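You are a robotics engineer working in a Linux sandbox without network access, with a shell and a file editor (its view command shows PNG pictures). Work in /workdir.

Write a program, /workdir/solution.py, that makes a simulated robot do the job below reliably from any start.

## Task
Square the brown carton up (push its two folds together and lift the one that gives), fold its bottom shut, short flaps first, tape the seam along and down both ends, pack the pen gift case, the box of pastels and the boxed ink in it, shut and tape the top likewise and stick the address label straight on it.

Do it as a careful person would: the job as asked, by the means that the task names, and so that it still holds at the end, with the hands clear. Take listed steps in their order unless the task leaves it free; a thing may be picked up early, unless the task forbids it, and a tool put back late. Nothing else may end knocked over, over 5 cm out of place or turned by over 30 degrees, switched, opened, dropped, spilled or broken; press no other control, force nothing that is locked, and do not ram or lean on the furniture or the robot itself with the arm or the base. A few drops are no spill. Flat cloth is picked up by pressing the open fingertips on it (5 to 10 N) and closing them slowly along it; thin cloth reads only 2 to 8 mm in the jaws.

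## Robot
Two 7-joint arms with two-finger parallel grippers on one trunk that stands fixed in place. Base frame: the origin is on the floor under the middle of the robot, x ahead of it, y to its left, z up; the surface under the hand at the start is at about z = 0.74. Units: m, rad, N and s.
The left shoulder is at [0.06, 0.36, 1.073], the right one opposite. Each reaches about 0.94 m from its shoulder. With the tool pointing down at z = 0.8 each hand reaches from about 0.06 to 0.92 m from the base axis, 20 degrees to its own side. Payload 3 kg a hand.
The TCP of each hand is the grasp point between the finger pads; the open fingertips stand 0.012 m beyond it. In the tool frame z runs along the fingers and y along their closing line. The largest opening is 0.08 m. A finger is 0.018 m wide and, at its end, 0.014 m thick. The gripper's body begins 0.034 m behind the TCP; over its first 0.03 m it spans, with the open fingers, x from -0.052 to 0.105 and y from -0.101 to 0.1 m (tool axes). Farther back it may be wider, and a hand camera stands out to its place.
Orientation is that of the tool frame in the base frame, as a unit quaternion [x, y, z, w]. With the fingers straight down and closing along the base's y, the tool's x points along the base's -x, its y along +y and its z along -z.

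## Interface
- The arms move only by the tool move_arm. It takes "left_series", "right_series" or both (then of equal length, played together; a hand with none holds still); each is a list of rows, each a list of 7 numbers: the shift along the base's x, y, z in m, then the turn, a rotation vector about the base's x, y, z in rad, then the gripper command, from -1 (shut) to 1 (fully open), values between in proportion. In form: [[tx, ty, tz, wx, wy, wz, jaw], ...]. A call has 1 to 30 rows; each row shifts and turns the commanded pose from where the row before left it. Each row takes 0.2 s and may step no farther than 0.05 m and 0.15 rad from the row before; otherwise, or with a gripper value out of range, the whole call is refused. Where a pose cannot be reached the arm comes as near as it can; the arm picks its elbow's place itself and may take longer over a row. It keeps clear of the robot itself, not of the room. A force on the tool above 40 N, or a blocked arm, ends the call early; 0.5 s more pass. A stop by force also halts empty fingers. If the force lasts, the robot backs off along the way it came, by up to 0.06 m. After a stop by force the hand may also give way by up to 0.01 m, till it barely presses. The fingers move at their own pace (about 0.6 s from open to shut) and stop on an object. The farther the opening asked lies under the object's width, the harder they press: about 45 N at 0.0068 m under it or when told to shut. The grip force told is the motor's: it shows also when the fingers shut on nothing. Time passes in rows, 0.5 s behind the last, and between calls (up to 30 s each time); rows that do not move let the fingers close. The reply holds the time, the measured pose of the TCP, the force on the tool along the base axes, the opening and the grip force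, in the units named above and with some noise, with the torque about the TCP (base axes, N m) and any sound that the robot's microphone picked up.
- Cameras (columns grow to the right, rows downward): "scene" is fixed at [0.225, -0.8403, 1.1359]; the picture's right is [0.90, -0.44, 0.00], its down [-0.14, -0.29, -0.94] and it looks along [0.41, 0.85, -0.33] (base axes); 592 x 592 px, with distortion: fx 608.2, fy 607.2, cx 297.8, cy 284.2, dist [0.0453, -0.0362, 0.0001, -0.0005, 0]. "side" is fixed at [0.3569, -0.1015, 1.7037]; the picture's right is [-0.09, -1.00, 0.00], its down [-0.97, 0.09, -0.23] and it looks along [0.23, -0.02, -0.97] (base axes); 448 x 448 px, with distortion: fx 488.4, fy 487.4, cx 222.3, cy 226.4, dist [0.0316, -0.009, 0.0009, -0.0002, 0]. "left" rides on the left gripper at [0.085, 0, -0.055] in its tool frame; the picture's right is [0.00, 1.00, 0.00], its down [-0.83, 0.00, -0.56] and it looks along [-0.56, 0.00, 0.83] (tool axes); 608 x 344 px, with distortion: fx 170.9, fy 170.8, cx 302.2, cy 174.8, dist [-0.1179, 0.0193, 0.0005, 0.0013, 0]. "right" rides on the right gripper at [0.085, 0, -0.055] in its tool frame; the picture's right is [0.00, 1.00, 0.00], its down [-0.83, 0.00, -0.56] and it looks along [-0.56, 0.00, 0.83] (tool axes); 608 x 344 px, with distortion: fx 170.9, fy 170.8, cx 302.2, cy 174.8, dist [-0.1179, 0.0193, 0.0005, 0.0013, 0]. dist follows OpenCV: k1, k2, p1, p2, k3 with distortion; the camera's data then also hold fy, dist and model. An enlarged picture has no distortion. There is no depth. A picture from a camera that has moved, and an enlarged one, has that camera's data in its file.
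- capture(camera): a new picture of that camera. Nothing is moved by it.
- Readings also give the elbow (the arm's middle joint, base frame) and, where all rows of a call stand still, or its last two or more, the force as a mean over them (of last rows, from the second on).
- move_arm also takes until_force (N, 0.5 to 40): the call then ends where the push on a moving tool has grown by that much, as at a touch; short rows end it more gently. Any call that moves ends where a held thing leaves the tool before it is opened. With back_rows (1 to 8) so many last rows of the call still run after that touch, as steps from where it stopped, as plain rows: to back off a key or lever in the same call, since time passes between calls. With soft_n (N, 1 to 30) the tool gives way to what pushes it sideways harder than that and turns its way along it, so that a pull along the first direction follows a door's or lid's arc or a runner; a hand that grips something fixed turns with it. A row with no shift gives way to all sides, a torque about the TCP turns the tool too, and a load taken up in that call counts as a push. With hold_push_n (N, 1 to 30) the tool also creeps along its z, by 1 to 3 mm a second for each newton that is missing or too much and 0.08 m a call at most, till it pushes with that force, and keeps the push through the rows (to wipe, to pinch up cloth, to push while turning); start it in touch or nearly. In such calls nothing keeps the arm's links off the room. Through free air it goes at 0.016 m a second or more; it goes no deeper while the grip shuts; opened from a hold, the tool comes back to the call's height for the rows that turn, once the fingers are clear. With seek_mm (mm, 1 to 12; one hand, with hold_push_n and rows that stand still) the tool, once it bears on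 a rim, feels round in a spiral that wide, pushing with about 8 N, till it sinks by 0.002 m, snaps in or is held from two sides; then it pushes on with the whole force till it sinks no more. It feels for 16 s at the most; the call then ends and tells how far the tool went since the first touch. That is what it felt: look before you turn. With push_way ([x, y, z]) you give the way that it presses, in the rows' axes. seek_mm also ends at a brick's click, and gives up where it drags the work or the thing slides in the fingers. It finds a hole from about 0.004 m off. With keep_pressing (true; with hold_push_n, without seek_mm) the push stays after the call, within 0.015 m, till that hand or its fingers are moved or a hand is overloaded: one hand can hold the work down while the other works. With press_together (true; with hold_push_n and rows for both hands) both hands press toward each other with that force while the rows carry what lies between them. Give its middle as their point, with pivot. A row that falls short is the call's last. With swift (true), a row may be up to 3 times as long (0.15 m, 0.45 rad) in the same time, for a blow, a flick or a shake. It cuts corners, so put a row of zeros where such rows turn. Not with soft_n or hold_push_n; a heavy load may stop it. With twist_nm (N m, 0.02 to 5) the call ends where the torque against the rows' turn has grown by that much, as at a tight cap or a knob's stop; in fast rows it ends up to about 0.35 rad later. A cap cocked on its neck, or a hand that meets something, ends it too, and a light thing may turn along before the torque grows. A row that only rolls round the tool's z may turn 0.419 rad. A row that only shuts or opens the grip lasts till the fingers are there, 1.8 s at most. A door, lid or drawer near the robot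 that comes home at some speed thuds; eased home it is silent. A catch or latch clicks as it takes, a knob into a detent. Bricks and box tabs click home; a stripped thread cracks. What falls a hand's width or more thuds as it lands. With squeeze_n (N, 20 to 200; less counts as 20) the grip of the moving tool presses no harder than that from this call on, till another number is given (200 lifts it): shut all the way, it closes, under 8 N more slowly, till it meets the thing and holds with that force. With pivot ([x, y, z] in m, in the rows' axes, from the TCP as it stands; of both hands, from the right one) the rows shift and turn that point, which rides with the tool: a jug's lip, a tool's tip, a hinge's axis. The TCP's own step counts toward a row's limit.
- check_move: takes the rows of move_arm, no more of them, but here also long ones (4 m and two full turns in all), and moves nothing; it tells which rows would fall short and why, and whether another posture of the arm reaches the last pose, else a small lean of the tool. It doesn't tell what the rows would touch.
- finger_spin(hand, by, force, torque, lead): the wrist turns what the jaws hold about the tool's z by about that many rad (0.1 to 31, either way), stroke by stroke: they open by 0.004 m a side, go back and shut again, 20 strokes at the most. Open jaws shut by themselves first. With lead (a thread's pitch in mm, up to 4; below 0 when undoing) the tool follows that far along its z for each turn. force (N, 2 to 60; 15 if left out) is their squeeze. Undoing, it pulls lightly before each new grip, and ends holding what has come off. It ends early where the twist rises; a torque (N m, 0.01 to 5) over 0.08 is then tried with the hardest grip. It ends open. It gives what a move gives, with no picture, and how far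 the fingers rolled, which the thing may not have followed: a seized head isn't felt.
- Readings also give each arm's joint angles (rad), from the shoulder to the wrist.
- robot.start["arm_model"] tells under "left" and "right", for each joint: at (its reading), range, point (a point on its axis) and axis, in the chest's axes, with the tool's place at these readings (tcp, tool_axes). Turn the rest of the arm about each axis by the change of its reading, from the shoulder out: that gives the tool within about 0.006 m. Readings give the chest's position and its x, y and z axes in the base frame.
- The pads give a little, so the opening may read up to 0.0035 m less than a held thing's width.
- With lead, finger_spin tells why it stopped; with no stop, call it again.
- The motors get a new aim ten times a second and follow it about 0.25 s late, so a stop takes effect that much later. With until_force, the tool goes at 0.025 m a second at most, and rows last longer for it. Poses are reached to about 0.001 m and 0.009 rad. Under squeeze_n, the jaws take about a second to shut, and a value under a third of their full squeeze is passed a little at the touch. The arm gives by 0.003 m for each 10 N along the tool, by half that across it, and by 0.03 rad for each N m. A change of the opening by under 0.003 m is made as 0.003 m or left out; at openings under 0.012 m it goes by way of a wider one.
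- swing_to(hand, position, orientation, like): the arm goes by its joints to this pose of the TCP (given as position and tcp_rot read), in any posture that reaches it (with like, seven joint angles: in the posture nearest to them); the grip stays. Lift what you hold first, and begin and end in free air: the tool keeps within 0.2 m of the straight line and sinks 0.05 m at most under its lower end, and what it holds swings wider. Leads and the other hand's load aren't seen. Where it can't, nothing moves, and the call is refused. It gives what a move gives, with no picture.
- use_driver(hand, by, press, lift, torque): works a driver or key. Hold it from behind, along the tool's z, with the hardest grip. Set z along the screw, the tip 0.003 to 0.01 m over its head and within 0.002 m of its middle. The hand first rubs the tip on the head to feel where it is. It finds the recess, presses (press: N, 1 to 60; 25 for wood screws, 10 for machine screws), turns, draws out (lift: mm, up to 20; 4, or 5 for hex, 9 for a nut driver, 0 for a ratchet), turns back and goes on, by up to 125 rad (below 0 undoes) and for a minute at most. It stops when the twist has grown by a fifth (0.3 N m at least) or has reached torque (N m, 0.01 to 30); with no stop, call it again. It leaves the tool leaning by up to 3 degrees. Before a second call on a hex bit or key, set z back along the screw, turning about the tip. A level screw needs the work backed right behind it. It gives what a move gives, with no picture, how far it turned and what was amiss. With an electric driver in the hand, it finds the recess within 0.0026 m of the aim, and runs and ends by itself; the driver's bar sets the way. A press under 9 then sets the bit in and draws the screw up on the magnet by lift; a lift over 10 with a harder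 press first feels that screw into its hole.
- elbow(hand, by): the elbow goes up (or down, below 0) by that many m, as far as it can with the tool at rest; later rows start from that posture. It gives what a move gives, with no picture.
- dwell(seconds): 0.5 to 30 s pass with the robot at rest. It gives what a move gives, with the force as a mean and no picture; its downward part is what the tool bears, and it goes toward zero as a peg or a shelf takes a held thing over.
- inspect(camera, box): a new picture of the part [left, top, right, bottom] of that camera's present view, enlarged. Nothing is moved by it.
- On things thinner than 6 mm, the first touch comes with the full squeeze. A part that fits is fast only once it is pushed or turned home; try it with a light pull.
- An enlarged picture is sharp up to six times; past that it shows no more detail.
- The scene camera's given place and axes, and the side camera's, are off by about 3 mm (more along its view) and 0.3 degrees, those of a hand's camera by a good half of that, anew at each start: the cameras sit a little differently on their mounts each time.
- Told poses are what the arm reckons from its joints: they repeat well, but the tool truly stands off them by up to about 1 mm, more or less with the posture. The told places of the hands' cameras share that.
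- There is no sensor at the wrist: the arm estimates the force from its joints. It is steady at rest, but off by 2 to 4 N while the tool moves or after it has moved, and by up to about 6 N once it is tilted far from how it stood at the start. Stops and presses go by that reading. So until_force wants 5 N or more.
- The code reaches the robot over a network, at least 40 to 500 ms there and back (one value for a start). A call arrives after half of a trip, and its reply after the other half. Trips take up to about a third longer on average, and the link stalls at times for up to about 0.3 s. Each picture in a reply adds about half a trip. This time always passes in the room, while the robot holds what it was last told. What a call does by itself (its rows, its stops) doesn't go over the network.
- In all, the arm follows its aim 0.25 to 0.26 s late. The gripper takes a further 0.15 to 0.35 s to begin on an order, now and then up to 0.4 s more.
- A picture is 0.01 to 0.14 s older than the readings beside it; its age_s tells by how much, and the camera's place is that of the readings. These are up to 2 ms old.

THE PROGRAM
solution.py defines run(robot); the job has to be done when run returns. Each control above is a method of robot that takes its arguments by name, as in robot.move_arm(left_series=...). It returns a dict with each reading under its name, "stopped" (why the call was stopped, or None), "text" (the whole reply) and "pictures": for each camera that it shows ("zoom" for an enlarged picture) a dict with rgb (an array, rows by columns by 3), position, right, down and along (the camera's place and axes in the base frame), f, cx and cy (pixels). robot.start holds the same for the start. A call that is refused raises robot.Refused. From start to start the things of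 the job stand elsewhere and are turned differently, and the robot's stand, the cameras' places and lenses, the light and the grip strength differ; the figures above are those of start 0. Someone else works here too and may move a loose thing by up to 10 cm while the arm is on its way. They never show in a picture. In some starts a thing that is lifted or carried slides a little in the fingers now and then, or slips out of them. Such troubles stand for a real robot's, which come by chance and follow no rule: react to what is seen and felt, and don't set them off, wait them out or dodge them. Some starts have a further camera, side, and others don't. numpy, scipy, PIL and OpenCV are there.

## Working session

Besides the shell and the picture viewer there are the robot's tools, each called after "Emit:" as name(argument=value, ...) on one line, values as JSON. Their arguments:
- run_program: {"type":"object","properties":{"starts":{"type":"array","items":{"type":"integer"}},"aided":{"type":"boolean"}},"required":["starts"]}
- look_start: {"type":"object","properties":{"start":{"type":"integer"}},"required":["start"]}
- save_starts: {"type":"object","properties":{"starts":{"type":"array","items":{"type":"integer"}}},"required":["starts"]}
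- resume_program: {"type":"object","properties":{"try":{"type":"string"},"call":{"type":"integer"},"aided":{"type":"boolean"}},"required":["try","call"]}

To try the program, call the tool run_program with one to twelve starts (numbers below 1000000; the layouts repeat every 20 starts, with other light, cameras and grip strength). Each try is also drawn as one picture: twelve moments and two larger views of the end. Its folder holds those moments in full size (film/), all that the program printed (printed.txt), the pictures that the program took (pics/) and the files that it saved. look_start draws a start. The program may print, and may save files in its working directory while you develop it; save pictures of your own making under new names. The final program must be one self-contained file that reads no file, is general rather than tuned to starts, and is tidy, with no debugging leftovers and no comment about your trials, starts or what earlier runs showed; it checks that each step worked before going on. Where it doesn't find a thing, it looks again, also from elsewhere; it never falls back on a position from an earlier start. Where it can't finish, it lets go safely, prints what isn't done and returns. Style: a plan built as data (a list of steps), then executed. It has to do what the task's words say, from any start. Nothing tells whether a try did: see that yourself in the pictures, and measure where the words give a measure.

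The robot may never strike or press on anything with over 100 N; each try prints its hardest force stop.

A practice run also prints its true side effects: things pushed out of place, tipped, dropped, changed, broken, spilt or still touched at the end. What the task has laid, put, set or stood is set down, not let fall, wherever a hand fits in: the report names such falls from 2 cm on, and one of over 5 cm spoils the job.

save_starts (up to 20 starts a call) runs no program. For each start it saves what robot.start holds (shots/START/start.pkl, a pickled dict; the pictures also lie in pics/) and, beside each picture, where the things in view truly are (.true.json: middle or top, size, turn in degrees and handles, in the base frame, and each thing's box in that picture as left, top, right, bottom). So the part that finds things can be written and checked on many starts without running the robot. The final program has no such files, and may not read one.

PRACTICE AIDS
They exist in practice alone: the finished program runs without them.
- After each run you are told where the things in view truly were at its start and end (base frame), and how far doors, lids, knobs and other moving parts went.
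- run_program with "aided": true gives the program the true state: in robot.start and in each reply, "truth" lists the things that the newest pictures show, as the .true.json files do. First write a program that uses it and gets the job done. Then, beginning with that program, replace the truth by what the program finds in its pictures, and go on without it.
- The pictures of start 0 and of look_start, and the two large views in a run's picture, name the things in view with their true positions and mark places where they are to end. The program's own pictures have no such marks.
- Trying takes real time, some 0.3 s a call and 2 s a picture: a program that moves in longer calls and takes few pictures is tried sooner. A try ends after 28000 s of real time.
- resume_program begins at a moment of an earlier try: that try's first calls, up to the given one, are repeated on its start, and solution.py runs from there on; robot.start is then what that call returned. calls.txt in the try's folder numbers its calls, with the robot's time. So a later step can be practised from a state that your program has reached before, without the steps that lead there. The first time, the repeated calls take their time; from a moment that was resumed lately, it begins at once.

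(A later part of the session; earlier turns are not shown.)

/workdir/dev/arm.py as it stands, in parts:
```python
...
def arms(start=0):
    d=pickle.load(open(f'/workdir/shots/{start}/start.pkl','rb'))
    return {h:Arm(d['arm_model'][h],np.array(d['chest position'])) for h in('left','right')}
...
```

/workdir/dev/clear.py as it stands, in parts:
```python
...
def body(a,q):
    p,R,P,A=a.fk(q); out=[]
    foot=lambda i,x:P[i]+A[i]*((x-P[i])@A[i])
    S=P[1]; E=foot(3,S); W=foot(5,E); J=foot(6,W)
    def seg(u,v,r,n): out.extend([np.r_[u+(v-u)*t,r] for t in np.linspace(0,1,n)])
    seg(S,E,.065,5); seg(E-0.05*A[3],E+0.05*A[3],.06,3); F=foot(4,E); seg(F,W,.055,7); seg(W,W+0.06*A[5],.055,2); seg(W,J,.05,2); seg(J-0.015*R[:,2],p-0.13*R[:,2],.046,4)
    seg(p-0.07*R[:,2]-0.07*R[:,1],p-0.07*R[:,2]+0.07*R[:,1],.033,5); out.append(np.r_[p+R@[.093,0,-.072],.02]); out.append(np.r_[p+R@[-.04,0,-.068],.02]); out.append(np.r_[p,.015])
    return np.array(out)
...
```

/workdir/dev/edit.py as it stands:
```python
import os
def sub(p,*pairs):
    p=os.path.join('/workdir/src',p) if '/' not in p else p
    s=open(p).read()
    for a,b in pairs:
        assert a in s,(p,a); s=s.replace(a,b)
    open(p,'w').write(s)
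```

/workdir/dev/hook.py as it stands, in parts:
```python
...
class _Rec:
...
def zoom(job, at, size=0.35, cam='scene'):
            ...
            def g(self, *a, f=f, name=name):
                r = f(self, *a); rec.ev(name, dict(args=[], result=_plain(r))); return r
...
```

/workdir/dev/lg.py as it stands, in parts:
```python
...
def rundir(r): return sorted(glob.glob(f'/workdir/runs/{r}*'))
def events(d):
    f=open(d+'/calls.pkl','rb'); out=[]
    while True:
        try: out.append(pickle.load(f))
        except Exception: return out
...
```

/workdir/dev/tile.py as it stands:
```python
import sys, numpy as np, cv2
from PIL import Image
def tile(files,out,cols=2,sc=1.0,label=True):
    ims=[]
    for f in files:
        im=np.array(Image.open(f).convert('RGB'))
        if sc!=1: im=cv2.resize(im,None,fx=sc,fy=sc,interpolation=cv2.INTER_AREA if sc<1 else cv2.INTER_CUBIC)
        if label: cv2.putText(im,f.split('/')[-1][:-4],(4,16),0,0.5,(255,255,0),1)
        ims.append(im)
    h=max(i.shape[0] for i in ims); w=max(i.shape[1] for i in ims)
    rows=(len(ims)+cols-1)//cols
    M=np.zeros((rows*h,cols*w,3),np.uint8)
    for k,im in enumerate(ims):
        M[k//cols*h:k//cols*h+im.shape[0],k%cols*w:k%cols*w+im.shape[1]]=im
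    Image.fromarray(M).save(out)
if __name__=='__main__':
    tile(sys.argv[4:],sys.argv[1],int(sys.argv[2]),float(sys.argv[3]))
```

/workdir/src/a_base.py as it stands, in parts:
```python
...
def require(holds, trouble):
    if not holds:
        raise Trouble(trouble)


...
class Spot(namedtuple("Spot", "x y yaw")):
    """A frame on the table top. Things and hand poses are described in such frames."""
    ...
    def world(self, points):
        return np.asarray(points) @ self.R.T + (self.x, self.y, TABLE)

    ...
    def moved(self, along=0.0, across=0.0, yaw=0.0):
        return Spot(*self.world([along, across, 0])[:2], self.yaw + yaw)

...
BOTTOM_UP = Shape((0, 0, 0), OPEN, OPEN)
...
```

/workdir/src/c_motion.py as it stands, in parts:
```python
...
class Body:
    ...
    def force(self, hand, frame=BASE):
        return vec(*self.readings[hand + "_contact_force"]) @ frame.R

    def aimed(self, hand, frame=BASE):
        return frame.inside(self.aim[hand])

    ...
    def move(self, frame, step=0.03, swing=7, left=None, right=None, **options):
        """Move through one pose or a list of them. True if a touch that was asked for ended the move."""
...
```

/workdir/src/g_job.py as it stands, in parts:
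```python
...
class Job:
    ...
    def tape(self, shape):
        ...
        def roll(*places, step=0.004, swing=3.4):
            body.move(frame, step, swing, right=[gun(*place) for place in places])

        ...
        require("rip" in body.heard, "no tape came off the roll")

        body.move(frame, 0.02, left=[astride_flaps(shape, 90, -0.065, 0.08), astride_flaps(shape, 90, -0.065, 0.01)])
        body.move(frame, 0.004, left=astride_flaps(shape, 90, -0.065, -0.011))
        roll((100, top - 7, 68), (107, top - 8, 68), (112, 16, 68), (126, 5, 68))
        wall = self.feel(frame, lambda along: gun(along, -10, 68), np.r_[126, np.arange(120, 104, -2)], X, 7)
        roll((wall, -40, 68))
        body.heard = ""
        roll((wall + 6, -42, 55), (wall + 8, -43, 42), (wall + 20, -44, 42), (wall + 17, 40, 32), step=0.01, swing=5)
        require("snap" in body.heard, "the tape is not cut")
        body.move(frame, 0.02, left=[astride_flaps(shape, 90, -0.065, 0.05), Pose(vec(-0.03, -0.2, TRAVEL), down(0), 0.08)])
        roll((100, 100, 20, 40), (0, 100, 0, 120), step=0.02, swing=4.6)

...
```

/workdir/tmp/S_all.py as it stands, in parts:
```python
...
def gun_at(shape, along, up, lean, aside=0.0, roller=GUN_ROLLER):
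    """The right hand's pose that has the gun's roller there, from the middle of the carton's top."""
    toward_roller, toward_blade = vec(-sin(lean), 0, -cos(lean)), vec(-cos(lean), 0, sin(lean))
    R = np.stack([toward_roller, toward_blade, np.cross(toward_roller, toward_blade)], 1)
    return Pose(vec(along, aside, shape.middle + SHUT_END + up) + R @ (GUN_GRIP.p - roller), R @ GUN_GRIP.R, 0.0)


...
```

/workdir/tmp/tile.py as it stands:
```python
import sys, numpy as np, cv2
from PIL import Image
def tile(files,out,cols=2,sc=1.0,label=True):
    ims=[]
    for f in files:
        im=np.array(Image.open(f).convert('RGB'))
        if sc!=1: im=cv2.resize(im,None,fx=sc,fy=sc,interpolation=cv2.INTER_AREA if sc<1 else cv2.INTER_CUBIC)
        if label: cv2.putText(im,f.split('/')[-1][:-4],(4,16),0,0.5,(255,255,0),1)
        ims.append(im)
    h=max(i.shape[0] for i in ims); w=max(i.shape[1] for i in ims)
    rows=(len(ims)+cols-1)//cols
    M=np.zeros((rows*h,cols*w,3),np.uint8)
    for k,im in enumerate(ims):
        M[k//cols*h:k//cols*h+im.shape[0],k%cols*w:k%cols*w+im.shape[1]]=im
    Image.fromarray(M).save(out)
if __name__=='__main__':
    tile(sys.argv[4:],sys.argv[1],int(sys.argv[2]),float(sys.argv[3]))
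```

```bash
cd /workdir; grep -rn -i "blade" dev/*.py *.md notes* 2>/dev/null | head; ls; ls dev; cat dev/tr.py | head -60; dev/lg.py 097 186 192 -t
```

```text
dev
pics
runs
shots
solution.py
src
start0
tmp
__pycache__
arm.py
clear.py
edit.py
go
hook.py
lay.py
lg.py
lib.py
mk.py
ortho.py
see
st.py
tile.py
tr.py
"""truth helpers"""
import sys; sys.path.insert(0,'/workdir/dev')
import numpy as np, lg, st
from scipy.spatial.transform import Rotation as Rot
class B_:
    def __init__(s,T): s.truth=T; s.fresh=set(T)
    def p(s,*a): pass
def box(T):
    return st.boxfit(B_(T))
def merged(E,n,back=2):
    T={}
    for k,m,x in E:
        if k=='call' and n-back<m<=n: T.update(lg.truth_of(x['r']))
    return T
if __name__=='__main__':
  for d in lg.rundir(sys.argv[1]):
    E=lg.events(d); last=None; print(d)
    for k,n,x in E:
        if k=='observe' and n!=last:
            last=n; B=box(merged(E,n)); sp=x['carton'][0]; sh=x['carton'][1]
            ax=B.a if abs(B.a[2])<0.5 else B.c
            yaw=np.degrees(np.arctan2(ax[1],ax[0])); dy=(sp[2]-yaw+90)%180-90
            u=np.array([np.cos(np.radians(sp[2])),np.sin(np.radians(sp[2]))]); e=(np.array(sp[:2])-B.M[:2])*1000
            print(n,lg.short(sh[:3]),f"true {B.M[:2].round(3)} err along {e@u:.1f} across {e[1]*u[0]-e[0]*u[1]:.1f} yaw {dy:.1f} skew {x['carton'][2]:.1f}/{B.th:.1f}")
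def gun_in_hand(r):
    """handle origin in the tool frame (mm): nominal (60,0,0); and the centre"""
    g=lg.truth_of(r).get('blue tape gun')
    if not g or 'right_position' not in r: return ''
    R=Rot.from_quat(r['right_tcp_rot']).as_matrix(); p=np.array(r['right_position'])
    h=(np.array(g['handles'][0])-p)@R*1000; c=(np.array(g['centre'])-p)@R*1000; d=c-h
    return f"h{lg.I(h)} c{lg.I(c)} pitch {np.degrees(np.arctan2(d[2],-d[0])):.0f}"
== /workdir/runs/097_start15
186 [428] tape:1403 |L 524,-197,922 F0,2,19 |R 246,-395,1013 F3,1,-4 o22.1/42  C425,-182,859 y-145 t90 BBF=90 BTF=3 FBF=90 LBF=91 RBF=91
187 [429] feel:1364<tape |L 524,-197,922 F0,2,19 |R 246,-395,998 F1,2,-5 o22.1/42
188 [431] feel:1367<tape |L 525,-196,922 F1,3,18 |R 249,-392,998 F-5,-1,-6 o22.1/42  C426,-182,860 y-145 t90 BBF=90 BTF=3 FBF=90 LBF=91 RBF=91
189 [432] feel:1367<tape |L 526,-196,922 F2,4,18 |R 250,-391,999 F-7,-2,-5 o22.1/42  C426,-181,860 y-145 t90 BBF=90 BTF=3 FBF=90 LBF=91 RBF=91
   189 feel  118
190 [434] tape:1405 |L 525,-197,922 F2,2,18 |R 250,-391,969 F-7,-2,-6 o22.1/42  C426,-182,860 y-145 t90 BBF=90 BTF=3 FBF=90 LBF=91 RBF=91
191 [439] tape:1407 |L 524,-197,922 F0,2,19 |R 309,-348,1116 F1,2,-6 o22.1/42 heard snap  C425,-182,859 y-145 t90 BBF=90 BTF=3 FBF=90 LBF=91 RBF=91
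192 [443] tape:1409 |L 375,-55,1081 F0,1,-3 |R 310,-348,1115 F0,2,-7 o22.1/42  C424,-180,859 y-145 t90 BBF=90 FBF=90 LBF=91 RBF=91 RW=90
```

```bash
cd /workdir; cat > tmp/e1.py <<'EOF'
def exp(job):
    b=job.body; frame=Spot(.481,-.259,216.0); shape=BOTTOM_UP
    cur=b.aimed('right',frame); g=gun_at(shape,.118,-.040,68); d=cur.p-g.p; print('off',(d*1000).round(1))
    frame=frame.moved(d[0],d[1])
    def go(a,z,l,zm=False):
        b.heard=''; b.move(frame,0.004,3.4,right=gun_at(shape,a/1000,z/1000,l)); print(a,z,l,b.force('right',frame).round(1),b.heard)
        if zm: zoom(job,frame.world([.12,0,.14]),0.16)
    go(118,-40,68,1)
    go(120,-42,60); go(121,-42,55,1); go(122,-42,50); go(123,-43,46); go(124,-43,42,1); go(125,-43,38); go(127,-43,34,1)
EOF
dev/go from=098:7 at=196 exp=tmp/e1.py
```

```text
resume 098_start15 call 146 (7, 'tape the bottom')
```

Emit:
resume_program(try="100_start15", call=196, aided=true)

```text
start 15: the program ran to its end; ended at 454 s after 13 calls; force stops 0; side effects: parcel back bottom is still touched; parcel front bottom is still touched; parcel gun is still touched; picture: runs/101_start15/film.png
truly, at the start (base frame, m): brown carton middle [0.477, -0.254, 0.742], turned -92.0 degrees; pen gift case middle [0.391, 0.054, 0.753], turned -81.0 degrees; brown carton inside top [0.435, -0.253, 0.813], turned -92.0 degrees; box of pastels middle [0.493, 0.088, 0.752], turned -50.0 degrees; boxed ink middle [0.499, -0.033, 0.766], turned 167.0 degrees; address label middle [0.676, 0.021, 0.815], turned -76.0 degrees; brown carton back top flap middle [0.555, -0.398, 0.751], turned to 0.0 degrees (shut 90.0, open 0.0); brown carton right top flap middle [0.55, -0.432, 0.744], turned to -0.0 degrees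 (shut 90.0, open 0.0); brown carton back wall middle [0.471, -0.394, 0.751], turned to 178.0 degrees (shut 90.0, open 0.0); brown carton right wall middle [0.47, -0.429, 0.744], turned to 2.0 degrees (shut 90.0, open 0.0); blue tape gun middle [0.609, -0.6, 0.769], turned 2.0 degrees; label feeder middle [0.702, 0.027, 0.777], turned -76.0 degrees; brown carton back bottom flap middle [0.388, -0.391, 0.751], turned to 0.0 degrees (shut 90.0, open 0.0); brown carton right bottom flap middle [0.39, -0.426, 0.744], turned to -0.0 degrees (shut 90.0, open 0.0); brown carton front top flap middle [0.561, -0.258, 0.742], turned to 0.0 degrees (shut 90.0, open 0.0); carton leaflet middle [0.791, -0.285, 0.873], turned -90.0 degrees
truly, at the end (base frame, m): brown carton middle [0.441, -0.204, 0.859], turned -144.0 degrees; pen gift case middle [0.391, 0.054, 0.753], turned -81.0 degrees; brown carton inside top [0.483, -0.262, 0.901], turned -144.0 degrees; box of pastels middle [0.495, 0.105, 0.752], turned -52.0 degrees; boxed ink middle [0.522, -0.015, 0.766], turned 167.0 degrees; address label middle [0.676, 0.021, 0.815], turned -76.0 degrees; brown carton left bottom flap middle [0.541, -0.221, 0.903], turned to 90.4 degrees (shut 90.0, open 0.0); blue tape gun middle [0.35, -0.352, 1.013], turned 36.0 degrees; brown carton front bottom flap middle [0.462, -0.233, 0.907], turned to 90.4 degrees (shut 90.0, open 0.0); brown carton back bottom flap middle [0.504, -0.291, 0.907], turned to 90.3 degrees (shut 90.0, open 0.0); brown carton back wall middle [0.525, -0.32, 0.859], turned to 89.8 degrees (shut 90.0, open 0.0); brown carton right bottom flap middle [0.425, -0.303, 0.903], turned to 90.5 degrees (shut 90.0, open 0.0); brown carton left top flap middle [0.57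, -0.2, 0.779], turned to 0.0 degrees (shut 90.0, open 0.0); brown carton front top flap middle [0.441, -0.204, 0.775], turned to -0.1 degrees (shut 90.0, open 0.0); brown carton back top flap middle [0.524, -0.319, 0.775], turned to 2.2 degrees (shut 90.0, open 0.0); brown carton right wall middle [0.396, -0.324, 0.859], turned to 90.2 degrees (shut 90.0, open 0.0)
truly, parts that move: brown carton back top flap turns from 90 (shut) to 0 (open) degrees: 0 at the start, 0 to 2.4 on the way, 2.2 at the end; brown carton right top flap turns from 90 (shut) to 0 (open) degrees: -0 at the start, -0 to -0 on the way, -0 at the end; brown carton back wall turns from 90 (shut) to 0 (open) degrees: 178 at the start, 89.7 to 178 on the way, 89.8 at the end; brown carton right wall turns from 90 (shut) to 0 (open) degrees: 2 at the start, 2 to 90.3 on the way, 90.2 at the end; brown carton back bottom flap turns from 90 (shut) to 0 (open) degrees: 0 at the start, 0 to 90.4 on the way, 90.3 at the end; brown carton right bottom flap turns from 90 (shut) to 0 (open) degrees: -0 at the start, -0 to 90.5 on the way, 90.5 at the end; brown carton front top flap turns from 90 (shut) to 0 (open) degrees: 0 at the start, -0.2 to 1 on the way, -0.1 at the end; brown carton front bottom flap turns from 90 (shut) to 0 (open) degrees: 52.8 at the start, 52.8 to 90.4 on the way, 90.4 at the end
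off [ 1.6 -1.8 -0.5]
118 -40 68 [ 3.5 -1.2 -6.5] 
120 -42 60 [ 5.1 -1.2 -6. ] 
121 -42 55 [ 5.8 -0.9 -7.8] 
122 -42 50 [ 4.1 -0.4 -6.8] 
123 -43 46 [ 1.9 -1.  -6.7] 
124 -43 42 [ 0.2 -1.5 -5.9] 
125 -43 38 [ 4.  -1.7 -5.2] snap
127 -43 34 [ 4.6 -1.2 -5.6]
```

```bash
cd /workdir; ls runs/101_start15/pics | head -20; python3 dev/tile.py tmp/a.png 4 0.6 $(ls runs/101_start15/pics/*zoom*.png)
```

```text
240_scene.json
240_scene.png
241_zoom.json
241_zoom.png
244_zoom.json
244_zoom.png
248_zoom.json
248_zoom.png
251_zoom.json
251_zoom.png
```

View /workdir/tmp/a.png

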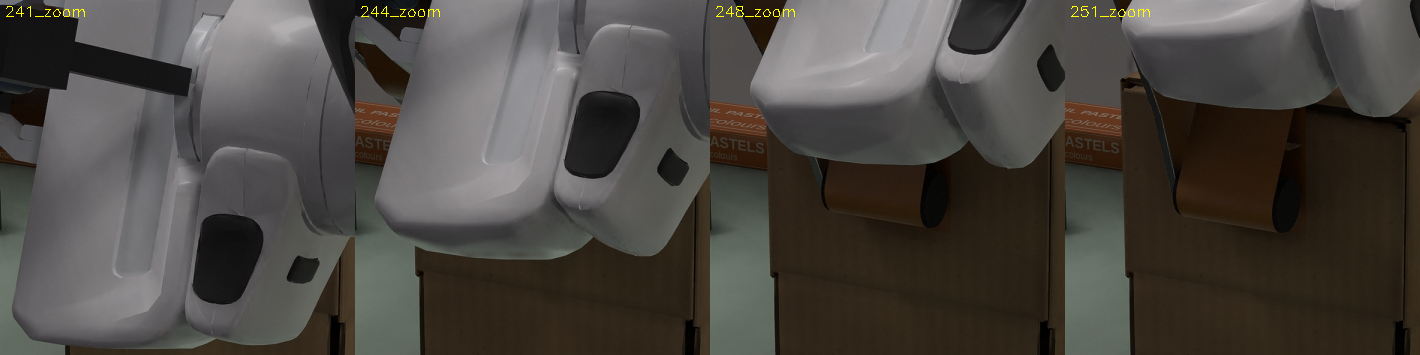

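```bash
cd /workdir; python3 - <<'EOF'
import sys; sys.path.insert(0,'dev')
from edit import sub
sub('src/g_job.py',('''        roll((wall + 6, -42, 55), (wall + 8, -43, 42), (wall + 20, -44, 42), (wall + 17, 40, 32), step=0.01, swing=5)
        require("snap" in body.heard, "the tape is not cut")
''','''        for lean in range(43, 26, -4):
            roll((wall + (68 - lean) / 4, -43, lean), step=0.008, swing=5)
            if "snap" in body.heard:
                break
        require("snap" in body.heard, "the tape is not cut")
        roll((wall + 20, -44, lean), (wall + 17, 40, 32), step=0.01, swing=5)
'''))
EOF
dev/go stop=1 snap=2 from=098:7
```

```text
resume 098_start15 call 146 (7, 'tape the bottom')
```

Emit:
resume_program(try="098_start15", call=146, aided=true)

```text
start 15: the program ran to its end; ended at 502 s after 76 calls; force stops 0; side effects: none; picture: runs/102_start15/film.png
truly, at the start (base frame, m): brown carton middle [0.477, -0.254, 0.742], turned -92.0 degrees; pen gift case middle [0.391, 0.054, 0.753], turned -81.0 degrees; brown carton inside top [0.435, -0.253, 0.813], turned -92.0 degrees; box of pastels middle [0.493, 0.088, 0.752], turned -50.0 degrees; boxed ink middle [0.499, -0.033, 0.766], turned 167.0 degrees; address label middle [0.676, 0.021, 0.815], turned -76.0 degrees; brown carton back top flap middle [0.555, -0.398, 0.751], turned to 0.0 degrees (shut 90.0, open 0.0); brown carton right top flap middle [0.55, -0.432, 0.744], turned to -0.0 degrees (shut 90.0, open 0.0); brown carton back wall middle [0.471, -0.394, 0.751], turned to 178.0 degrees (shut 90.0, open 0.0); brown carton right wall middle [0.47, -0.429, 0.744], turned to 2.0 degrees (shut 90.0, open 0.0); blue tape gun middle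 [0.609, -0.6, 0.769], turned 2.0 degrees; label feeder middle [0.702, 0.027, 0.777], turned -76.0 degrees; brown carton back bottom flap middle [0.388, -0.391, 0.751], turned to 0.0 degrees (shut 90.0, open 0.0); brown carton right bottom flap middle [0.39, -0.426, 0.744], turned to -0.0 degrees (shut 90.0, open 0.0); brown carton front top flap middle [0.561, -0.258, 0.742], turned to 0.0 degrees (shut 90.0, open 0.0); carton leaflet middle [0.791, -0.285, 0.873], turned -90.0 degrees
truly, at the end (base frame, m): brown carton middle [0.44, -0.203, 0.859], turned -144.0 degrees; pen gift case middle [0.391, 0.054, 0.753], turned -81.0 degrees; brown carton inside top [0.482, -0.261, 0.901], turned -144.0 degrees; box of pastels middle [0.495, 0.105, 0.752], turned -52.0 degrees; boxed ink middle [0.522, -0.015, 0.766], turned 167.0 degrees; address label middle [0.676, 0.021, 0.815], turned -76.0 degrees; brown carton back bottom flap middle [0.503, -0.29, 0.907], turned to 90.3 degrees (shut 90.0, open 0.0); brown carton front bottom flap middle [0.461, -0.232, 0.907], turned to 90.3 degrees (shut 90.0, open 0.0); brown carton back wall middle [0.524, -0.319, 0.859], turned to 89.8 degrees (shut 90.0, open 0.0); brown carton right bottom flap middle [0.424, -0.302, 0.903], turned to 90.3 degrees (shut 90.0, open 0.0); brown carton left bottom flap middle [0.54, -0.22, 0.903], turned to 90.0 degrees (shut 90.0, open 0.0); brown carton right wall middle [0.395, -0.323, 0.859], turned to 90.2 degrees (shut 90.0, open 0.0); brown carton left wall middle [0.569, -0.199, 0.859], turned to 90.2 degrees (shut 90.0, open 0.0); brown carton back top flap middle [0.524, -0.318, 0.775], turned to 1.2 degrees (shut 90.0, open 0.0); brown carton front top flap middle [0.44, -0.203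, 0.775], turned to 0.8 degrees (shut 90.0, open 0.0); brown carton right top flap middle [0.395, -0.323, 0.779], turned to -0.0 degrees (shut 90.0, open 0.0)
truly, parts that move: brown carton back top flap turns from 90 (shut) to 0 (open) degrees: 0 at the start, 0 to 2.5 on the way, 1.2 at the end; brown carton right top flap turns from 90 (shut) to 0 (open) degrees: -0 at the start, -0 to -0 on the way, -0 at the end; brown carton back wall turns from 90 (shut) to 0 (open) degrees: 178 at the start, 89.7 to 178 on the way, 89.8 at the end; brown carton right wall turns from 90 (shut) to 0 (open) degrees: 2 at the start, 2 to 90.3 on the way, 90.2 at the end; brown carton back bottom flap turns from 90 (shut) to 0 (open) degrees: 0 at the start, 0 to 90.3 on the way, 90.3 at the end; brown carton right bottom flap turns from 90 (shut) to 0 (open) degrees: -0 at the start, -0 to 90.3 on the way, 90.3 at the end; brown carton front top flap turns from 90 (shut) to 0 (open) degrees: 0 at the start, -0.4 to 1.2 on the way, 0.8 at the end; brown carton front bottom flap turns from 90 (shut) to 0 (open) degrees: 52.8 at the start, 52.8 to 90.4 on the way, 90.3 at the end
tip the carton on its end: left hand out of reach, approached as far as the arm can: row 5 (row 5: joint 5 at its end
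stopped
```

```bash
cd /workdir; dev/lg.py 102 196; python3 - <<'EOF'
import sys; sys.path.insert(0,'/workdir/dev')
import lg
E=lg.events(lg.rundir('102')[0])
for k,n,x in E:
    if k=='call' and n>=214 and 'left_joint angles' in x['r']: print(n,x['r']['left_joint angles'],x['r']['right_joint angles'])
print([x for k,n,x in E if k=='trouble'])
EOF
cat dev/arm.py; ls runs/102_start15/pics | grep -E "zoom|scene"
```

```text
== /workdir/runs/102_start15
196 [436] feel:1391<tape |L 537,-220,922 F1,4,20 |R 264,-414,998 F-4,-1,-6 o22.1/42
197 [437] feel:1391<tape |L 538,-219,922 F3,4,19 |R 266,-413,999 F-6,-2,-6 o22.1/42
   197 feel  116
198 [439] tape:1429 |L 538,-220,922 F1,5,20 |R 265,-413,969 F-7,-3,-5 o22.1/42 heard rip, rip
199 [442] tape:1432 |L 537,-221,922 F-1,3,20 |R 308,-382,1018 F-1,1,-8 o22.1/42
200 [443] tape:1432 |L 537,-221,922 F-1,4,20 |R 316,-376,1024 F-2,1,-7 o22.1/42 heard snap
201 [446] tape:1436 |L 537,-221,922 F0,2,19 |R 325,-370,1115 F0,1,-6 o22.1/42
202 [450] tape:1437 |L 388,-78,1079 F2,1,-1 |R 325,-370,1114 F0,4,-6 o22.1/42
203 [455] tape:1438 |R 583,-331,1181 F2,2,-7 o22.1/42
## 203 [455] step (8, 'lay the gun aside')
204 [462] lay_gun_down:1376 |R 450,-678,1078 F-1,0,-4 o22.1/42
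205 [466] lay_gun_down:1377 |R 580,-675,780 F0,1,-4 o22.1/42
206 [468] lay_gun_down:1378 |R 580,-675,770 F0,1,-4 o22.1/42 STOP row 6 (right hand): F changed by as much as 
207 [470] lay_gun_down:1379 |R 580,-675,770 F0,2,0
208 [472] lay_gun_down:1380 |R 579,-675,850 F0,0,-2
209 [474] rise:508<travel |R 579,-674,999 F-2,0,-2
210 [476] travel:526<find |L 419,250,1081 F0,1,0 |R 490,-676,1000 F0,1,1
   211 find tape gun ((.519,-.679,3.7),None)
## 211 [476] step (9, 'see that the bottom stays shut')
212 [478] rise:508<travel |L 420,250,1110 F0,0,-2 |R 490,-675,1110 F0,0,0
213 [484] travel:526<observe |L 482,-97,1110 F0,1,-2 |R 481,-418,1110 F-1,0,-1
   215 observe True (.481,-.259,216.4) (88.5,(88.5,89.4))
217 [0] zoom:1647 inspect
## 217 [484] step (10, 'tip the carton on its end')
   217 observe False (.481,-.259,216.4) (88.5,(88.4,89.4))
218 [490] travel:526<take_posture |L 480,-51,1080 F-1,0,-2 |R 480,-490,1080 F-1,0,-1
219 [493] take_posture:542<turn_between_hands swing_to |L 480,-50,1080 F-2,-2,-2
220 [499] take_posture:542<turn_between_hands swing_to |R 481,-490,1080 F1,2,-4
221 [501] turn_between_hands:1284<quarter_turn |L 418,-120,1050 F-2,0,-1 |R 551,-394,1047 F-1,2,-3 SHORT l row 5 (row 5: joint 5 at its end (1 is at the shoulder); short by 0.01
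## 221 [501] trouble ('tip the carton on its end', 'left hand out of reach, approached as far as the arm can: row 5 (row 5: joint 5 at its end (1 is at the shoulder); short by 0.012 m and 0.052 rad)')
218 [0.763, 0.11, 0.014, 1.906, -0.002, 1.124, 0.075] [-2.436, 0.553, 2.239, 2.379, -0.464, 1.169, -0.628]
219 [0.532, 0.065, -0.026, 2.354, 1.969, 1.244, 0.66] [-2.436, 0.553, 2.238, 2.379, -0.464, 1.169, -0.628]
220 [0.532, 0.065, -0.026, 2.354, 1.969, 1.244, 0.658] [-0.63, 0.271, -0.12, 2.063, 1.023, 2.101, 0.642]
221 [0.188, 0.03, 0.689, 2.449, 2.855, 0.916, 0.157] [-0.456, 0.597, 0.056, 1.637, 0.855, 2.244, 0.667]
[('tip the carton on its end', 'left hand out of reach, approached as far as the arm can: row 5 (row 5: joint 5 at its end (1 is at the shoulder); short by 0.012 m and 0.052 rad)')]
import numpy as np, pickle
from scipy.spatial.transform import Rotation as Rot
def rod(a,t):
    K=np.array([[0,-a[2],a[1]],[a[2],0,-a[0]],[-a[1],a[0],0]]); return np.eye(3)+np.sin(t)*K+(1-np.cos(t))*K@K
class Arm:
    def __init__(s,m,chest):
        s.q0=np.array(m['at']); s.lim=np.array(m['range']); s.pt=np.array(m['point'])+chest; s.ax=np.array(m['axis']); s.ax/=np.linalg.norm(s.ax,axis=1)[:,None]
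        s.tcp=np.array(m['tcp'])+chest; s.R0=Rot.from_matrix(np.array(m['tool_axes']).T).as_matrix()
    def fk(s,q):
        R=np.eye(3); t=np.zeros(3); P=[];A=[]
        for i in range(7):
            P.append(R@s.pt[i]+t); A.append(R@s.ax[i]); Ri=rod(s.ax[i],q[i]-s.q0[i])
            t=R@(s.pt[i]-Ri@s.pt[i])+t; R=R@Ri
        return R@s.tcp+t,R@s.R0,np.array(P),np.array(A)
    def ik(s,p,R,q,n=60,rest=None):
        q=np.array(q,float); mid=s.lim.mean(1); half=(s.lim[:,1]-s.lim[:,0])/2
        for it in range(n):
            x,Rx,P,A=s.fk(q); e=np.r_[p-x,0.3*Rot.from_matrix(R@Rx.T).as_rotvec()]
            J=np.vstack([np.cross(A,x-P).T,0.3*A.T]); Jp=J.T@np.linalg.inv(J@J.T+1e-4*np.eye(6))
            u=(q-mid)/half; g=-0.6*u**7/half
            g[2]-=0.03*q[2]
            dq=Jp@e+(np.eye(7)-Jp@J)@g*(it<n-6); dq*=min(1,0.3/np.abs(dq).max())
            q=np.clip(q+dq,s.lim[:,0],s.lim[:,1])
            if np.abs(dq).max()<2e-3 and np.linalg.norm(e)<1e-3: break
        x,Rx,P,A=s.fk(q); err=np.linalg.norm(np.r_[p-x,0.3*Rot.from_matrix(R@Rx.T).as_rotvec()])
        return q,err,np.minimum(q-s.lim[:,0],s.lim[:,1]-q).min()
    def track(s,q,poses):
        out=[]
        for p,R in poses:
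            x,Rx,_,_=s.fk(q); a=Rot.from_matrix(R@Rx.T).as_rotvec(); n=int(max(np.linalg.norm(p-x)/0.06,np.linalg.norm(a)/0.25))+1
            worst=9
            for k in range(1,n+1):
                q,e,m=s.ik(x+(p-x)*k/n,Rot.from_rotvec(a*k/n).as_matrix()@Rx,q,25 if k<n else 60); worst=min(worst,m)
            out.append((q,e,worst))
        return out
def arms(start=0):
    d=pickle.load(open(f'/workdir/shots/{start}/start.pkl','rb'))
    return {h:Arm(d['arm_model'][h],np.array(d['chest position'])) for h in('left','right')}
def balls(a,q):
    p,R,P,A=a.fk(q); out=[]
    foot=lambda i,x:P[i]+A[i]*((x-P[i])@A[i])
    S=P[1]; E=foot(3,S); W=foot(5,E); J=foot(6,W)
    def seg(u,v,r,n): out.extend([np.r_[u+(v-u)*t,r] for t in np.linspace(0,1,n)])
    seg(S,E,.065,6); seg(E,W,.06,8); seg(W,J,.055,3); seg(J+0.03*-R[:,2],p-0.12*R[:,2],.047,4)
    seg(p-0.07*R[:,2]-0.075*R[:,1],p-0.07*R[:,2]+0.075*R[:,1],.035,5); out.append(np.r_[p+R@[.093,0,-.072],.022]); out.append(np.r_[p,.02])
    return np.array(out)
def gap(b1,b2): return (np.linalg.norm(b1[:,None,:3]-b2[None,:,:3],axis=-1)-b1[:,None,3]-b2[None,:,3]).min()
259_scene.json
259_scene.png
260_zoom.json
260_zoom.png
265_scene.json
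265_scene.png
```

```bash
cd /workdir; sed -n 285,318p dev/st.py; python3 -c "
import sys; sys.path.insert(0,'dev')
import arm
A=arm.arms(0)
for h in A: print(h,A[h].lim.round(2).tolist())
"; cat tmp/t9.py; cat src/f_room.py
```

```text
    b.go(right=(p+0.12*Z,R,0),v=0.02,w=0.08,tag='gun over'); b.go(right=(p+0.012*Z,),v=0.015)
    b.go(right=(p-0.006*Z,),v=0.003,until_force=6,tag='gun down'); b.grip('right',0.06); b.go(right=(p+0.15*Z,)); b.cam('right'); g=b.truth['blue tape gun']; b.p('gun',g['handles'],g['yaw'],g['tilt'])
def flipv(b,be,off,roll0,sgn,t0=0,t1=0,N=6,w=0.04,enter=False,to=None):
    """quarter turn about v; off: (u,z) of the clamp from the middle; sgn +1: the robot's side goes down"""
    B=boxfit(b); v=B.b*np.sign(B.b@dirs(be)[1]); v[2]=0; v/=np.linalg.norm(v); u=np.cross(v,Z); M=B.M
    half=lambda d:abs(d@B.a)*0.1082+(0.118 if d@B.c<0 else 0.0496)*abs(d@B.c)
    d0=rv(v,roll0)@Z
    def P(g,ang=0,M1=M):
        Q=rv(v,sgn*ang); A=M1+Q@(off[0]*u+off[1]*Z)
        return {h:wp(A+s*(0.0732+g)*v,s*v,Q@d0,t0+(t1-t0)*ang/90,w) for h,s in(('left',-1),('right',1))}
    if enter:
        top=P(0.04,0,V(M[0],M[1],1.0)); swing(b,'left',top['left'],QL); swing(b,'right',top['right'],QR)
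    b.go(**P(0.025,0,M+0.06*Z),tag='near'); b.go(**P(0.012),v=0.015); joints(b)
    b.go(**P(-0.01),v=0.002,until_force=6,tag='clamp')
    g=np.mean([(b.cmd[h][0]-P(0)[h][0])@v*s for h,s in(('left',-1),('right',1))]); b.p('g',g); g-=0.00045*N
    b.go(**P(g),v=0.002,tag='hold')
    lift=lambda ang:V(M[0],M[1],TZ+half(rv(v,sgn*ang).T@(-Z)))
    b.go(**P(g,0,M+0.02*Z),v=0.005,tag='lift'); b.cam('left'); boxfit(b)
    if to is not None:
        M=V(to[0],to[1],M[2]); b.go(**P(g,0,M+0.02*Z),v=0.01,tag='shift')
    for a0 in(0,45):
        ways=[P(g,a,lift(a)+0.02*Z) for a in np.arange(5,46,5)+a0]
        b.go(**both(ways),v=0.02,w=0.11,tag='turn'); b.cam('left'); B1=boxfit(b)
        if abs(B1.M[2]-lift(a0+45)[2]-0.02)>0.02: raise Abort
    b.go(**P(g,90,lift(90)),v=0.004,tag='down'); joints(b); b.snap('down',at=M,size=0.9)
    b.go(**P(0.02,90,lift(90)),v=0.005,tag='open'); b.go(**P(0.03,90,lift(90)+0.07*Z),tag='up'); b.cam('left'); boxfit(b); b.carton()
def near_yaw(y,ref,per): return y+per*round((ref-y)/per)
def movegood(b,name,to,z=0.772,h='left'):
    b.cam(h); t=b.truth[name]; R=down(near_yaw(t['yaw'],0,90)); p=V(*t['centre'][:2],z); q=V(*to,z)
    b.go(**{h:[(V(*p[:2],1.0),R,0.08),(p+0.05*Z,)]}); b.go(**{h:(p,)},v=0.012); b.grip(h,0,n=7,squeeze_n=20)
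    b.go(**{h:[(p+0.05*Z,),(q+0.05*Z,),(q+0.004*Z,)]},v=0.015); b.go(**{h:(q-0.005*Z,)},v=0.002,until_force=5,tag='set'); b.grip(h,0.08); b.go(**{h:(V(*to,1.0),)},squeeze_n=200)
def flapq(M,u,v,phi,side,up=0,du=0.04,lam=(20,20),r=None):
    c,s=np.cos(rad(phi)),np.sin(rad(phi)); out={}; r=r or np.interp(abs(phi),[0,90],[0.056,0.046]); e=0.0076*side
    for h,sg,l in(('left',-1,lam[0]),('right',1,lam[1])):
left [[-2.86, 2.86], [-1.73, 1.73], [-2.86, 2.86], [0.1, 3.04], [-2.86, 2.86], [-0.58, 3.12], [-3.65, 2.08]]
right [[-2.86, 2.86], [-1.73, 1.73], [-2.86, 2.86], [0.1, 3.04], [-2.86, 2.86], [-0.58, 3.12], [-3.65, 2.08]]
import sys,pickle,time; sys.path.insert(0,'/workdir/dev'); import mk; S=mk.load(); globals().update({k:v for k,v in S.__dict__.items() if k[0]!='_'})
sc=pickle.load(open('/workdir/tmp/scenes.pkl','rb'))
SQ,WK=squaring_sweep(),working_sweep()
def room(c):
    r=Room(Table(*c['tb']),Spot(*c['lf']),Spot(*c['lab']))
    r.loose={n:Thing(Spot(*g),GOODS[n]) for n,g in c['goods'].items()}; r.loose[GUN]=Thing(Spot(*c['gun'])); r.loose[FLAT]=Thing(Spot(*c['fl'])); return r
if __name__=='__main__':
  for s,c in sc.items():
    r=room(c); t=time.time(); o=f"{s:2d} f{c['tb'][0]:.2f} l{c['tb'][1]:.2f} L{c['lf'][0]-c['tb'][0]:.2f}"
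    wk=r.working_spot(WK); sq=r.squaring_spot(SQ,wk); way=r.drag_way(Spot(*c['fl']),sq.moved(FLAT_HALF))
    for sw,sp in((SQ,sq),(WK,wk)): o+=f" | {sp.x:.2f} {sp.y:.2f} {sp.yaw} m{r.margin_at(sw,sp)*1000:.0f}"
    o+=f" (fix{[int(1000*clearance(placed(wk,WK.balls),[f])) for f in r.fixed]} reach{WK.reach(wk)*1000:.0f})"
    if len(sys.argv)>1:
        busy=np.vstack([placed(sq,SQ.low),placed(wk,WK.low)]+[placed(p,FLAT_BALLS) for p in way])
        for n,w,h in r.clearing(busy,wk):
            o+=f" {n[:3]}({(w[-1].x-w[0].x)*100:.0f},{(w[-1].y-w[0].y)*100:.0f},{w[-1].yaw-w[0].yaw:.0f})"; r.loose[n]=r.loose[n]._replace(spot=w[-1])
        o+=' G'+' '.join(f"{r.room_of(n,r.loose[n],busy,wk)*1000:.0f}" for n in(GUN,*GOODS))
    print(o,f'{time.time()-t:.1f}s')


# ---------------------------------------------------------------- room to work

Solid = namedtuple("Solid", "middle R half")
MARGIN, SCANT = 0.012, 0.006                # room that is sought, and room that will do


def solid(spot, low, high, lean=0.0):
    R = spot.R @ turn(Y, lean)
    return Solid(spot.world([0, 0, 0]) + R @ (vec(*low) + high) / 2, R, (vec(*high) - low) / 2)


def solids_of(name, thing):
    if name == GUN:
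        boxes = [((-0.058, -0.012, 0), (0.075, 0.03, 0.046)), ((0.075, -0.032, 0), (0.185, 0.082, 0.058)), ((0.185, -0.055, 0), (0.25, 0.01, 0.058))]
    elif name == FLAT:
        boxes = [((-FLAT_HALF, -OPEN_END, 0), (FLAT_HALF, OPEN_END, 0.008))]
    elif name == CARTON:
        boxes = [((-HALF_L, -HALF_W, 0), (HALF_L, HALF_W, SHUT_END + OPEN_END)), ((-HALF_L, -HALF_W - FLAP, 0.09), (HALF_L, HALF_W + FLAP, 0.12))]
    else:
        boxes = [(vec(*thing.size) * (-0.5, -0.5, 0), vec(*thing.size) * (0.5, 0.5, 1))]
    return [solid(thing.spot, *box) for box in boxes]


def placed(spot, balls):
    return np.c_[spot.world(balls[:, :3]), balls[:, 3]]


def clearance(balls, solids):
    """The least distance between balls and solids; below 0 where they overlap."""
    gaps = [1.0]
    for middle, R, half in solids:
        beyond = abs((balls[:, :3] - middle) @ R) - half
        gaps.append((np.linalg.norm(np.maximum(beyond, 0), axis=1) + np.minimum(beyond.max(1), 0) - balls[:, 3]).min())
    return min(gaps)


def face_balls(faces, spacing=0.03):
    """Faces as a net of points."""
    nets = []
    for corner, next_a, _, next_b in faces:
        a, b = (np.linspace(corner * 0, end - corner, 2 + int(np.linalg.norm(end - corner) / spacing)) for end in (next_a, next_b))
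        nets.append((corner + a[:, None] + b).reshape(-1, 3))
    points = np.vstack(nets)
    return np.c_[points, np.zeros(len(points))]


FLAT_BALLS = face_balls(FLAT_FACES[-1:])


def reach_margin(hand, spot, poses):
    """How far these poses are from stretching the arm, or from folding it up fully."""
    fingers = np.array([pose.R[:, 2] for pose in poses]) @ spot.R.T
    wrist = spot.world([pose.p for pose in poses]) - 0.21 * fingers - SHOULDER[hand]
    along = (wrist * fingers).sum(1)
    span = np.hypot(np.sqrt((wrist ** 2).sum(1) - along ** 2) - 0.088, along)
    return min(0.718 - span.max(), span.min() - 0.2)


def hand_room(hand, pose, spots, solids):
    """The least room that a hand has in a pose, and above it, in each of these frames."""
    balls = np.vstack([hand_balls(shifted(pose, up * Z)) for up in (0, 0.035, 0.07)])
    turned = max(abs(nearest(spot.yaw + bearing(pose.R[:, 0]) - MIDDLE_BEARING[hand], 0)) for spot in spots)
    return min(clearance(np.vstack([placed(spot, balls) for spot in spots]), solids), 0.002 * (145 - turned),
               *(reach_margin(hand, spot, [pose]) for spot in spots))


class Sweep:
    """The space that a part of the job takes, in its own frame."""

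    def __init__(self, left=(), right=(), faces=(), gun=()):
        self.poses = {"left": list(left), "right": [*right, *gun]}
        self.gun = np.vstack([gun_balls(pose) for pose in gun]) if gun else None
        parts = [hand_balls(pose) for poses in self.poses.values() for pose in poses] + [face_balls(part) for part in faces]
        balls = np.vstack(parts + ([self.gun] if gun else []))
        self.balls = balls[balls[:, 2] - balls[:, 3] < LEAFLET[2]]
        self.low = self.balls[self.balls[:, 2] - self.balls[:, 3] < 0.08]

    def reach(self, spot):
        return min(reach_margin(hand, spot, poses) for hand, poses in self.poses.items() if poses)


def turning_sweep(quarters):
    ways = both(clamp, *[(quarter, gap, share) for quarter in quarters for gap, share in ((0.025, 0), (0, 0), (0, 0.5), (0, 1), (0.025, 1))])
    faces = [resting(quarter.before.centred() @ turn(quarter.axis, share * quarter.angle).T) for quarter in quarters for share in (0, 0.33, 0.67, 1)]
    return ways, faces


def squaring_sweep():
    ways, faces = turning_sweep([STAND_UP])
    along = (SLIDE + LENGTH / 2) * X
    return Sweep([beside_fold(-1, 0.016, 0.002), backstop(86, vec(0, 0, 0.006)), *[shifted(pose, along) for pose in ways["left"]]],
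                 [beside_fold(1, 0.016, 0.002), fold_on_fingers(11, 0.02), *[fold_on_fingers(angle) for angle in (32, 50, 64, 86)],
                  fold_under_hand(122), *[shifted(pose, along) for pose in ways["right"]]],
                 [FLAT_FACES + FLAT_HALF * X, *[part + along for part in faces]])


def working_sweep():
    ways, faces = turning_sweep([TIP_OVER, SET_UPRIGHT])
    shapes = (BOTTOM_UP, UPRIGHT)
    for more in (both(on_short_flap, *product(shapes, (-15, 146))), both(on_long_flap, *product(shapes, (-15, 90))),
                 both(on_long_flap, (UPRIGHT, -95, 0, 0.03), (UPRIGHT, -132, 0, 0, True))):
        ways = {hand: ways[hand] + more[hand] for hand in HANDS}
    taping = ((-0.135, 0.1, -8), (-0.135, -0.05, -8), (0.1, 0.005, 50), (0.126, 0.005, 68), (0.126, -0.04, 68), (0.135, -0.043, 42))
    left = [astride_flaps(shape, 90, -0.065) for shape in shapes] + [laying_label(0.062, 0.024), laying_label(0.11, 0.04)]
    return Sweep(ways["left"] + left, ways["right"],
                 faces + [UPRIGHT.flaps(SPLAYED, 0).faces()], [gun_at(shape, *place) for shape in shapes for place in taping])


class Room:
    """What stands on the table, and where the work fits in."""

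    def __init__(self, table, leaflet, label):
        self.table, self.label = table, label
        half = vec(*FEEDER) / 2
        self.fixed = [solid(leaflet, (0, -0.26, 0), (0.15, 0.26, np.hypot(LEAFLET[0], LEAFLET[2])), np.degrees(np.arctan2(LEAFLET[0], LEAFLET[2]))),
                      solid(label.moved(0.026), half * (-1, -1, 0), half * (1, 1, 2)),
                      solid(label, (-LABEL[0] / 2, -LABEL[1] / 2, FEEDER[2] - 0.004), (0, LABEL[1] / 2, FEEDER[2] + 0.002))]
        self.loose = {}

    def besides(self, *names):
        return self.fixed + [part for name, thing in self.loose.items() if name not in names for part in solids_of(name, thing)]

    def margin_at(self, sweep, spot):
        """The least room to spare: to the fixed things, to the arms' reach and between the gun and the right shoulder."""
        margin = min(clearance(placed(spot, sweep.balls), self.fixed), sweep.reach(spot) + MARGIN)
        if sweep.gun is not None:
            gun = placed(spot, sweep.gun)
            away = gun[:, :3] - SHOULDER["right"]
            gaps = np.minimum(np.linalg.norm(away, axis=1) - SHOULDER_RADIUS, np.linalg.norm(away[:, :2], axis=1) - COLUMN_RADIUS)
            margin = min(margin, (gaps - gun[:, 3]).min())
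        return margin

    def best_spot(self, sweep, spots, near):
        """Of these spots, one with room to spare that has few loose things in the way."""
        loose = [solids_of(name, self.loose[name]) for name in (GUN, *GOODS)]

        def merit(spot):
            low = placed(spot, sweep.low)
            gaps = np.array([clearance(low, parts) for parts in loose])
            return 10 * min(self.margin_at(sweep, spot), 0.025) + 0.5 * np.minimum(gaps, 0.02).sum() - 0.2 * spot.distance(near)

        return max(spots, key=merit)

    def working_spot(self, sweep):
        grid = product(np.arange(0.12, 0.28, 0.015), np.arange(0.28, 0.58, 0.02), range(200, 221, 5))
        return self.best_spot(sweep, [Spot(self.table.front + x, self.table.left - y, yaw) for x, y, yaw in grid], Spot(0.5, self.table.left - 0.43, 0))

    def squaring_spot(self, sweep, working):
        grid = product(np.arange(0.12, 0.24, 0.015), np.arange(0.18, 0.46, 0.015))
        spots = [Spot(self.table.front + x, self.table.left - y, SQUARING_YAW) for x, y in grid]
        return self.best_spot(sweep, spots, Spot(working.x, self.table.left - 0.26, 0))

    def drag_way(self, start, end):
        """Spots on a way for the flat carton that keeps it clear of other things."""
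        solids, end = self.besides(GUN, FLAT), end._replace(yaw=nearest(end.yaw, start.yaw))

        def way(share, turned, nearer):
            x, y, _ = start.toward(end, share)
            via = Spot(max(x - nearer, self.table.front + 0.08), y, start.toward(end, turned).yaw)
            return [a.toward(b, part) for a, b in ((start, via), (via, end)) for part in (0.25, 0.5, 0.75, 1)]

        ways = [way(*choice) for choice in product((0.5, 1, 0), (0.5, 0, 1), (0, 0.04))]
        return max(ways, key=lambda spots: sum(min(clearance(placed(spot, FLAT_BALLS), solids), 0.015) for spot in spots))

    def grasp(self, name, good, carton):
        """The frame in which the left hand best takes a good to pack it, and the room that it has there."""
        solids = self.besides(FLAT, CARTON, *list(GOODS)[:list(GOODS).index(name) + 1]) + solids_of(CARTON, Thing(carton))
        spots = [good.spot.moved(yaw=yaw) for yaw in range(0, 360, symmetry(good))]
        rooms = [(spot, hand_room("left", on_good(name, good.size), [spot], solids)) for spot in spots]
        return max(rooms, key=lambda room: min(room[1], MARGIN) - 1e-5 * abs(nearest(room[0].yaw - 130, 0)))

    def room_of(self, name, thing, busy, carton):
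        """How well a loose thing stands: clear of the work, and so that it can be packed."""
        room = clearance(busy, solids_of(name, thing))
        return room if name == GUN or room < 0 else min(room, self.grasp(name, thing, carton)[1])

    def parking(self, name, busy, carton):
        """The shortest slide that gives a loose thing room, as spots on its way and the hold for it."""
        thing, solids, best = self.loose[name], self.besides(name), (-1.0, None, None)
        outline = np.vstack([face_balls(block(-half, half) + middle - TABLE * Z) for middle, _, half in solids_of(name, thing._replace(spot=BASE))])
        steps = np.arange(-0.24, 0.25, 0.02)
        for x, y, yaw in sorted(product(steps, steps, (0, -25, 25, -50, 50)), key=lambda move: np.hypot(*move[:2]) + 0.001 * abs(move[2])):
            end = Spot(thing.spot.x + x, thing.spot.y + y, thing.spot.yaw + yaw)
            if not all(self.table.supports(part.middle) for part in solids_of(name, thing._replace(spot=end))):
                continue
            room = self.room_of(name, thing._replace(spot=end), busy, carton)
            if room > best[0]:
                way = [thing.spot.toward(end, share) for share in (0, 0.25, 0.5, 0.75, 1)]
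                gaps = [clearance(placed(spot, outline), solids) for spot in way]
                room = min(room, gaps[-1], min(gaps[1:]) + MARGIN - min(gaps[0], SCANT), MARGIN)
                choices = [(min(room, hand_room(hold.hand, hold.pose, way, solids) + SCANT), way, hold) for hold in holds_on(name, thing.size)]
                best = max(best, *choices, key=lambda choice: choice[0])
            if best[0] >= MARGIN:
                break
        return best[1:]

    def clearing(self, busy, carton):
        """The slides that give the gun and the goods room: of each the name, the way and the hold."""
        before, plans = self.loose, []
        for order in permutations(GOODS):
            self.loose, slides = dict(before), []
            for name in (GUN, *order):
                if self.room_of(name, self.loose[name], busy, carton) < SCANT:
                    way, hold = self.parking(name, busy, carton)
                    self.loose[name] = self.loose[name]._replace(spot=way[-1])
                    slides.append((name, way, hold))
            plans.append((min(self.room_of(name, self.loose[name], busy, carton) for name in GOODS), slides))
            if plans[-1][0] >= SCANT:
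                break
        self.loose = before
        return max(plans, key=lambda plan: plan[0])[1]
```

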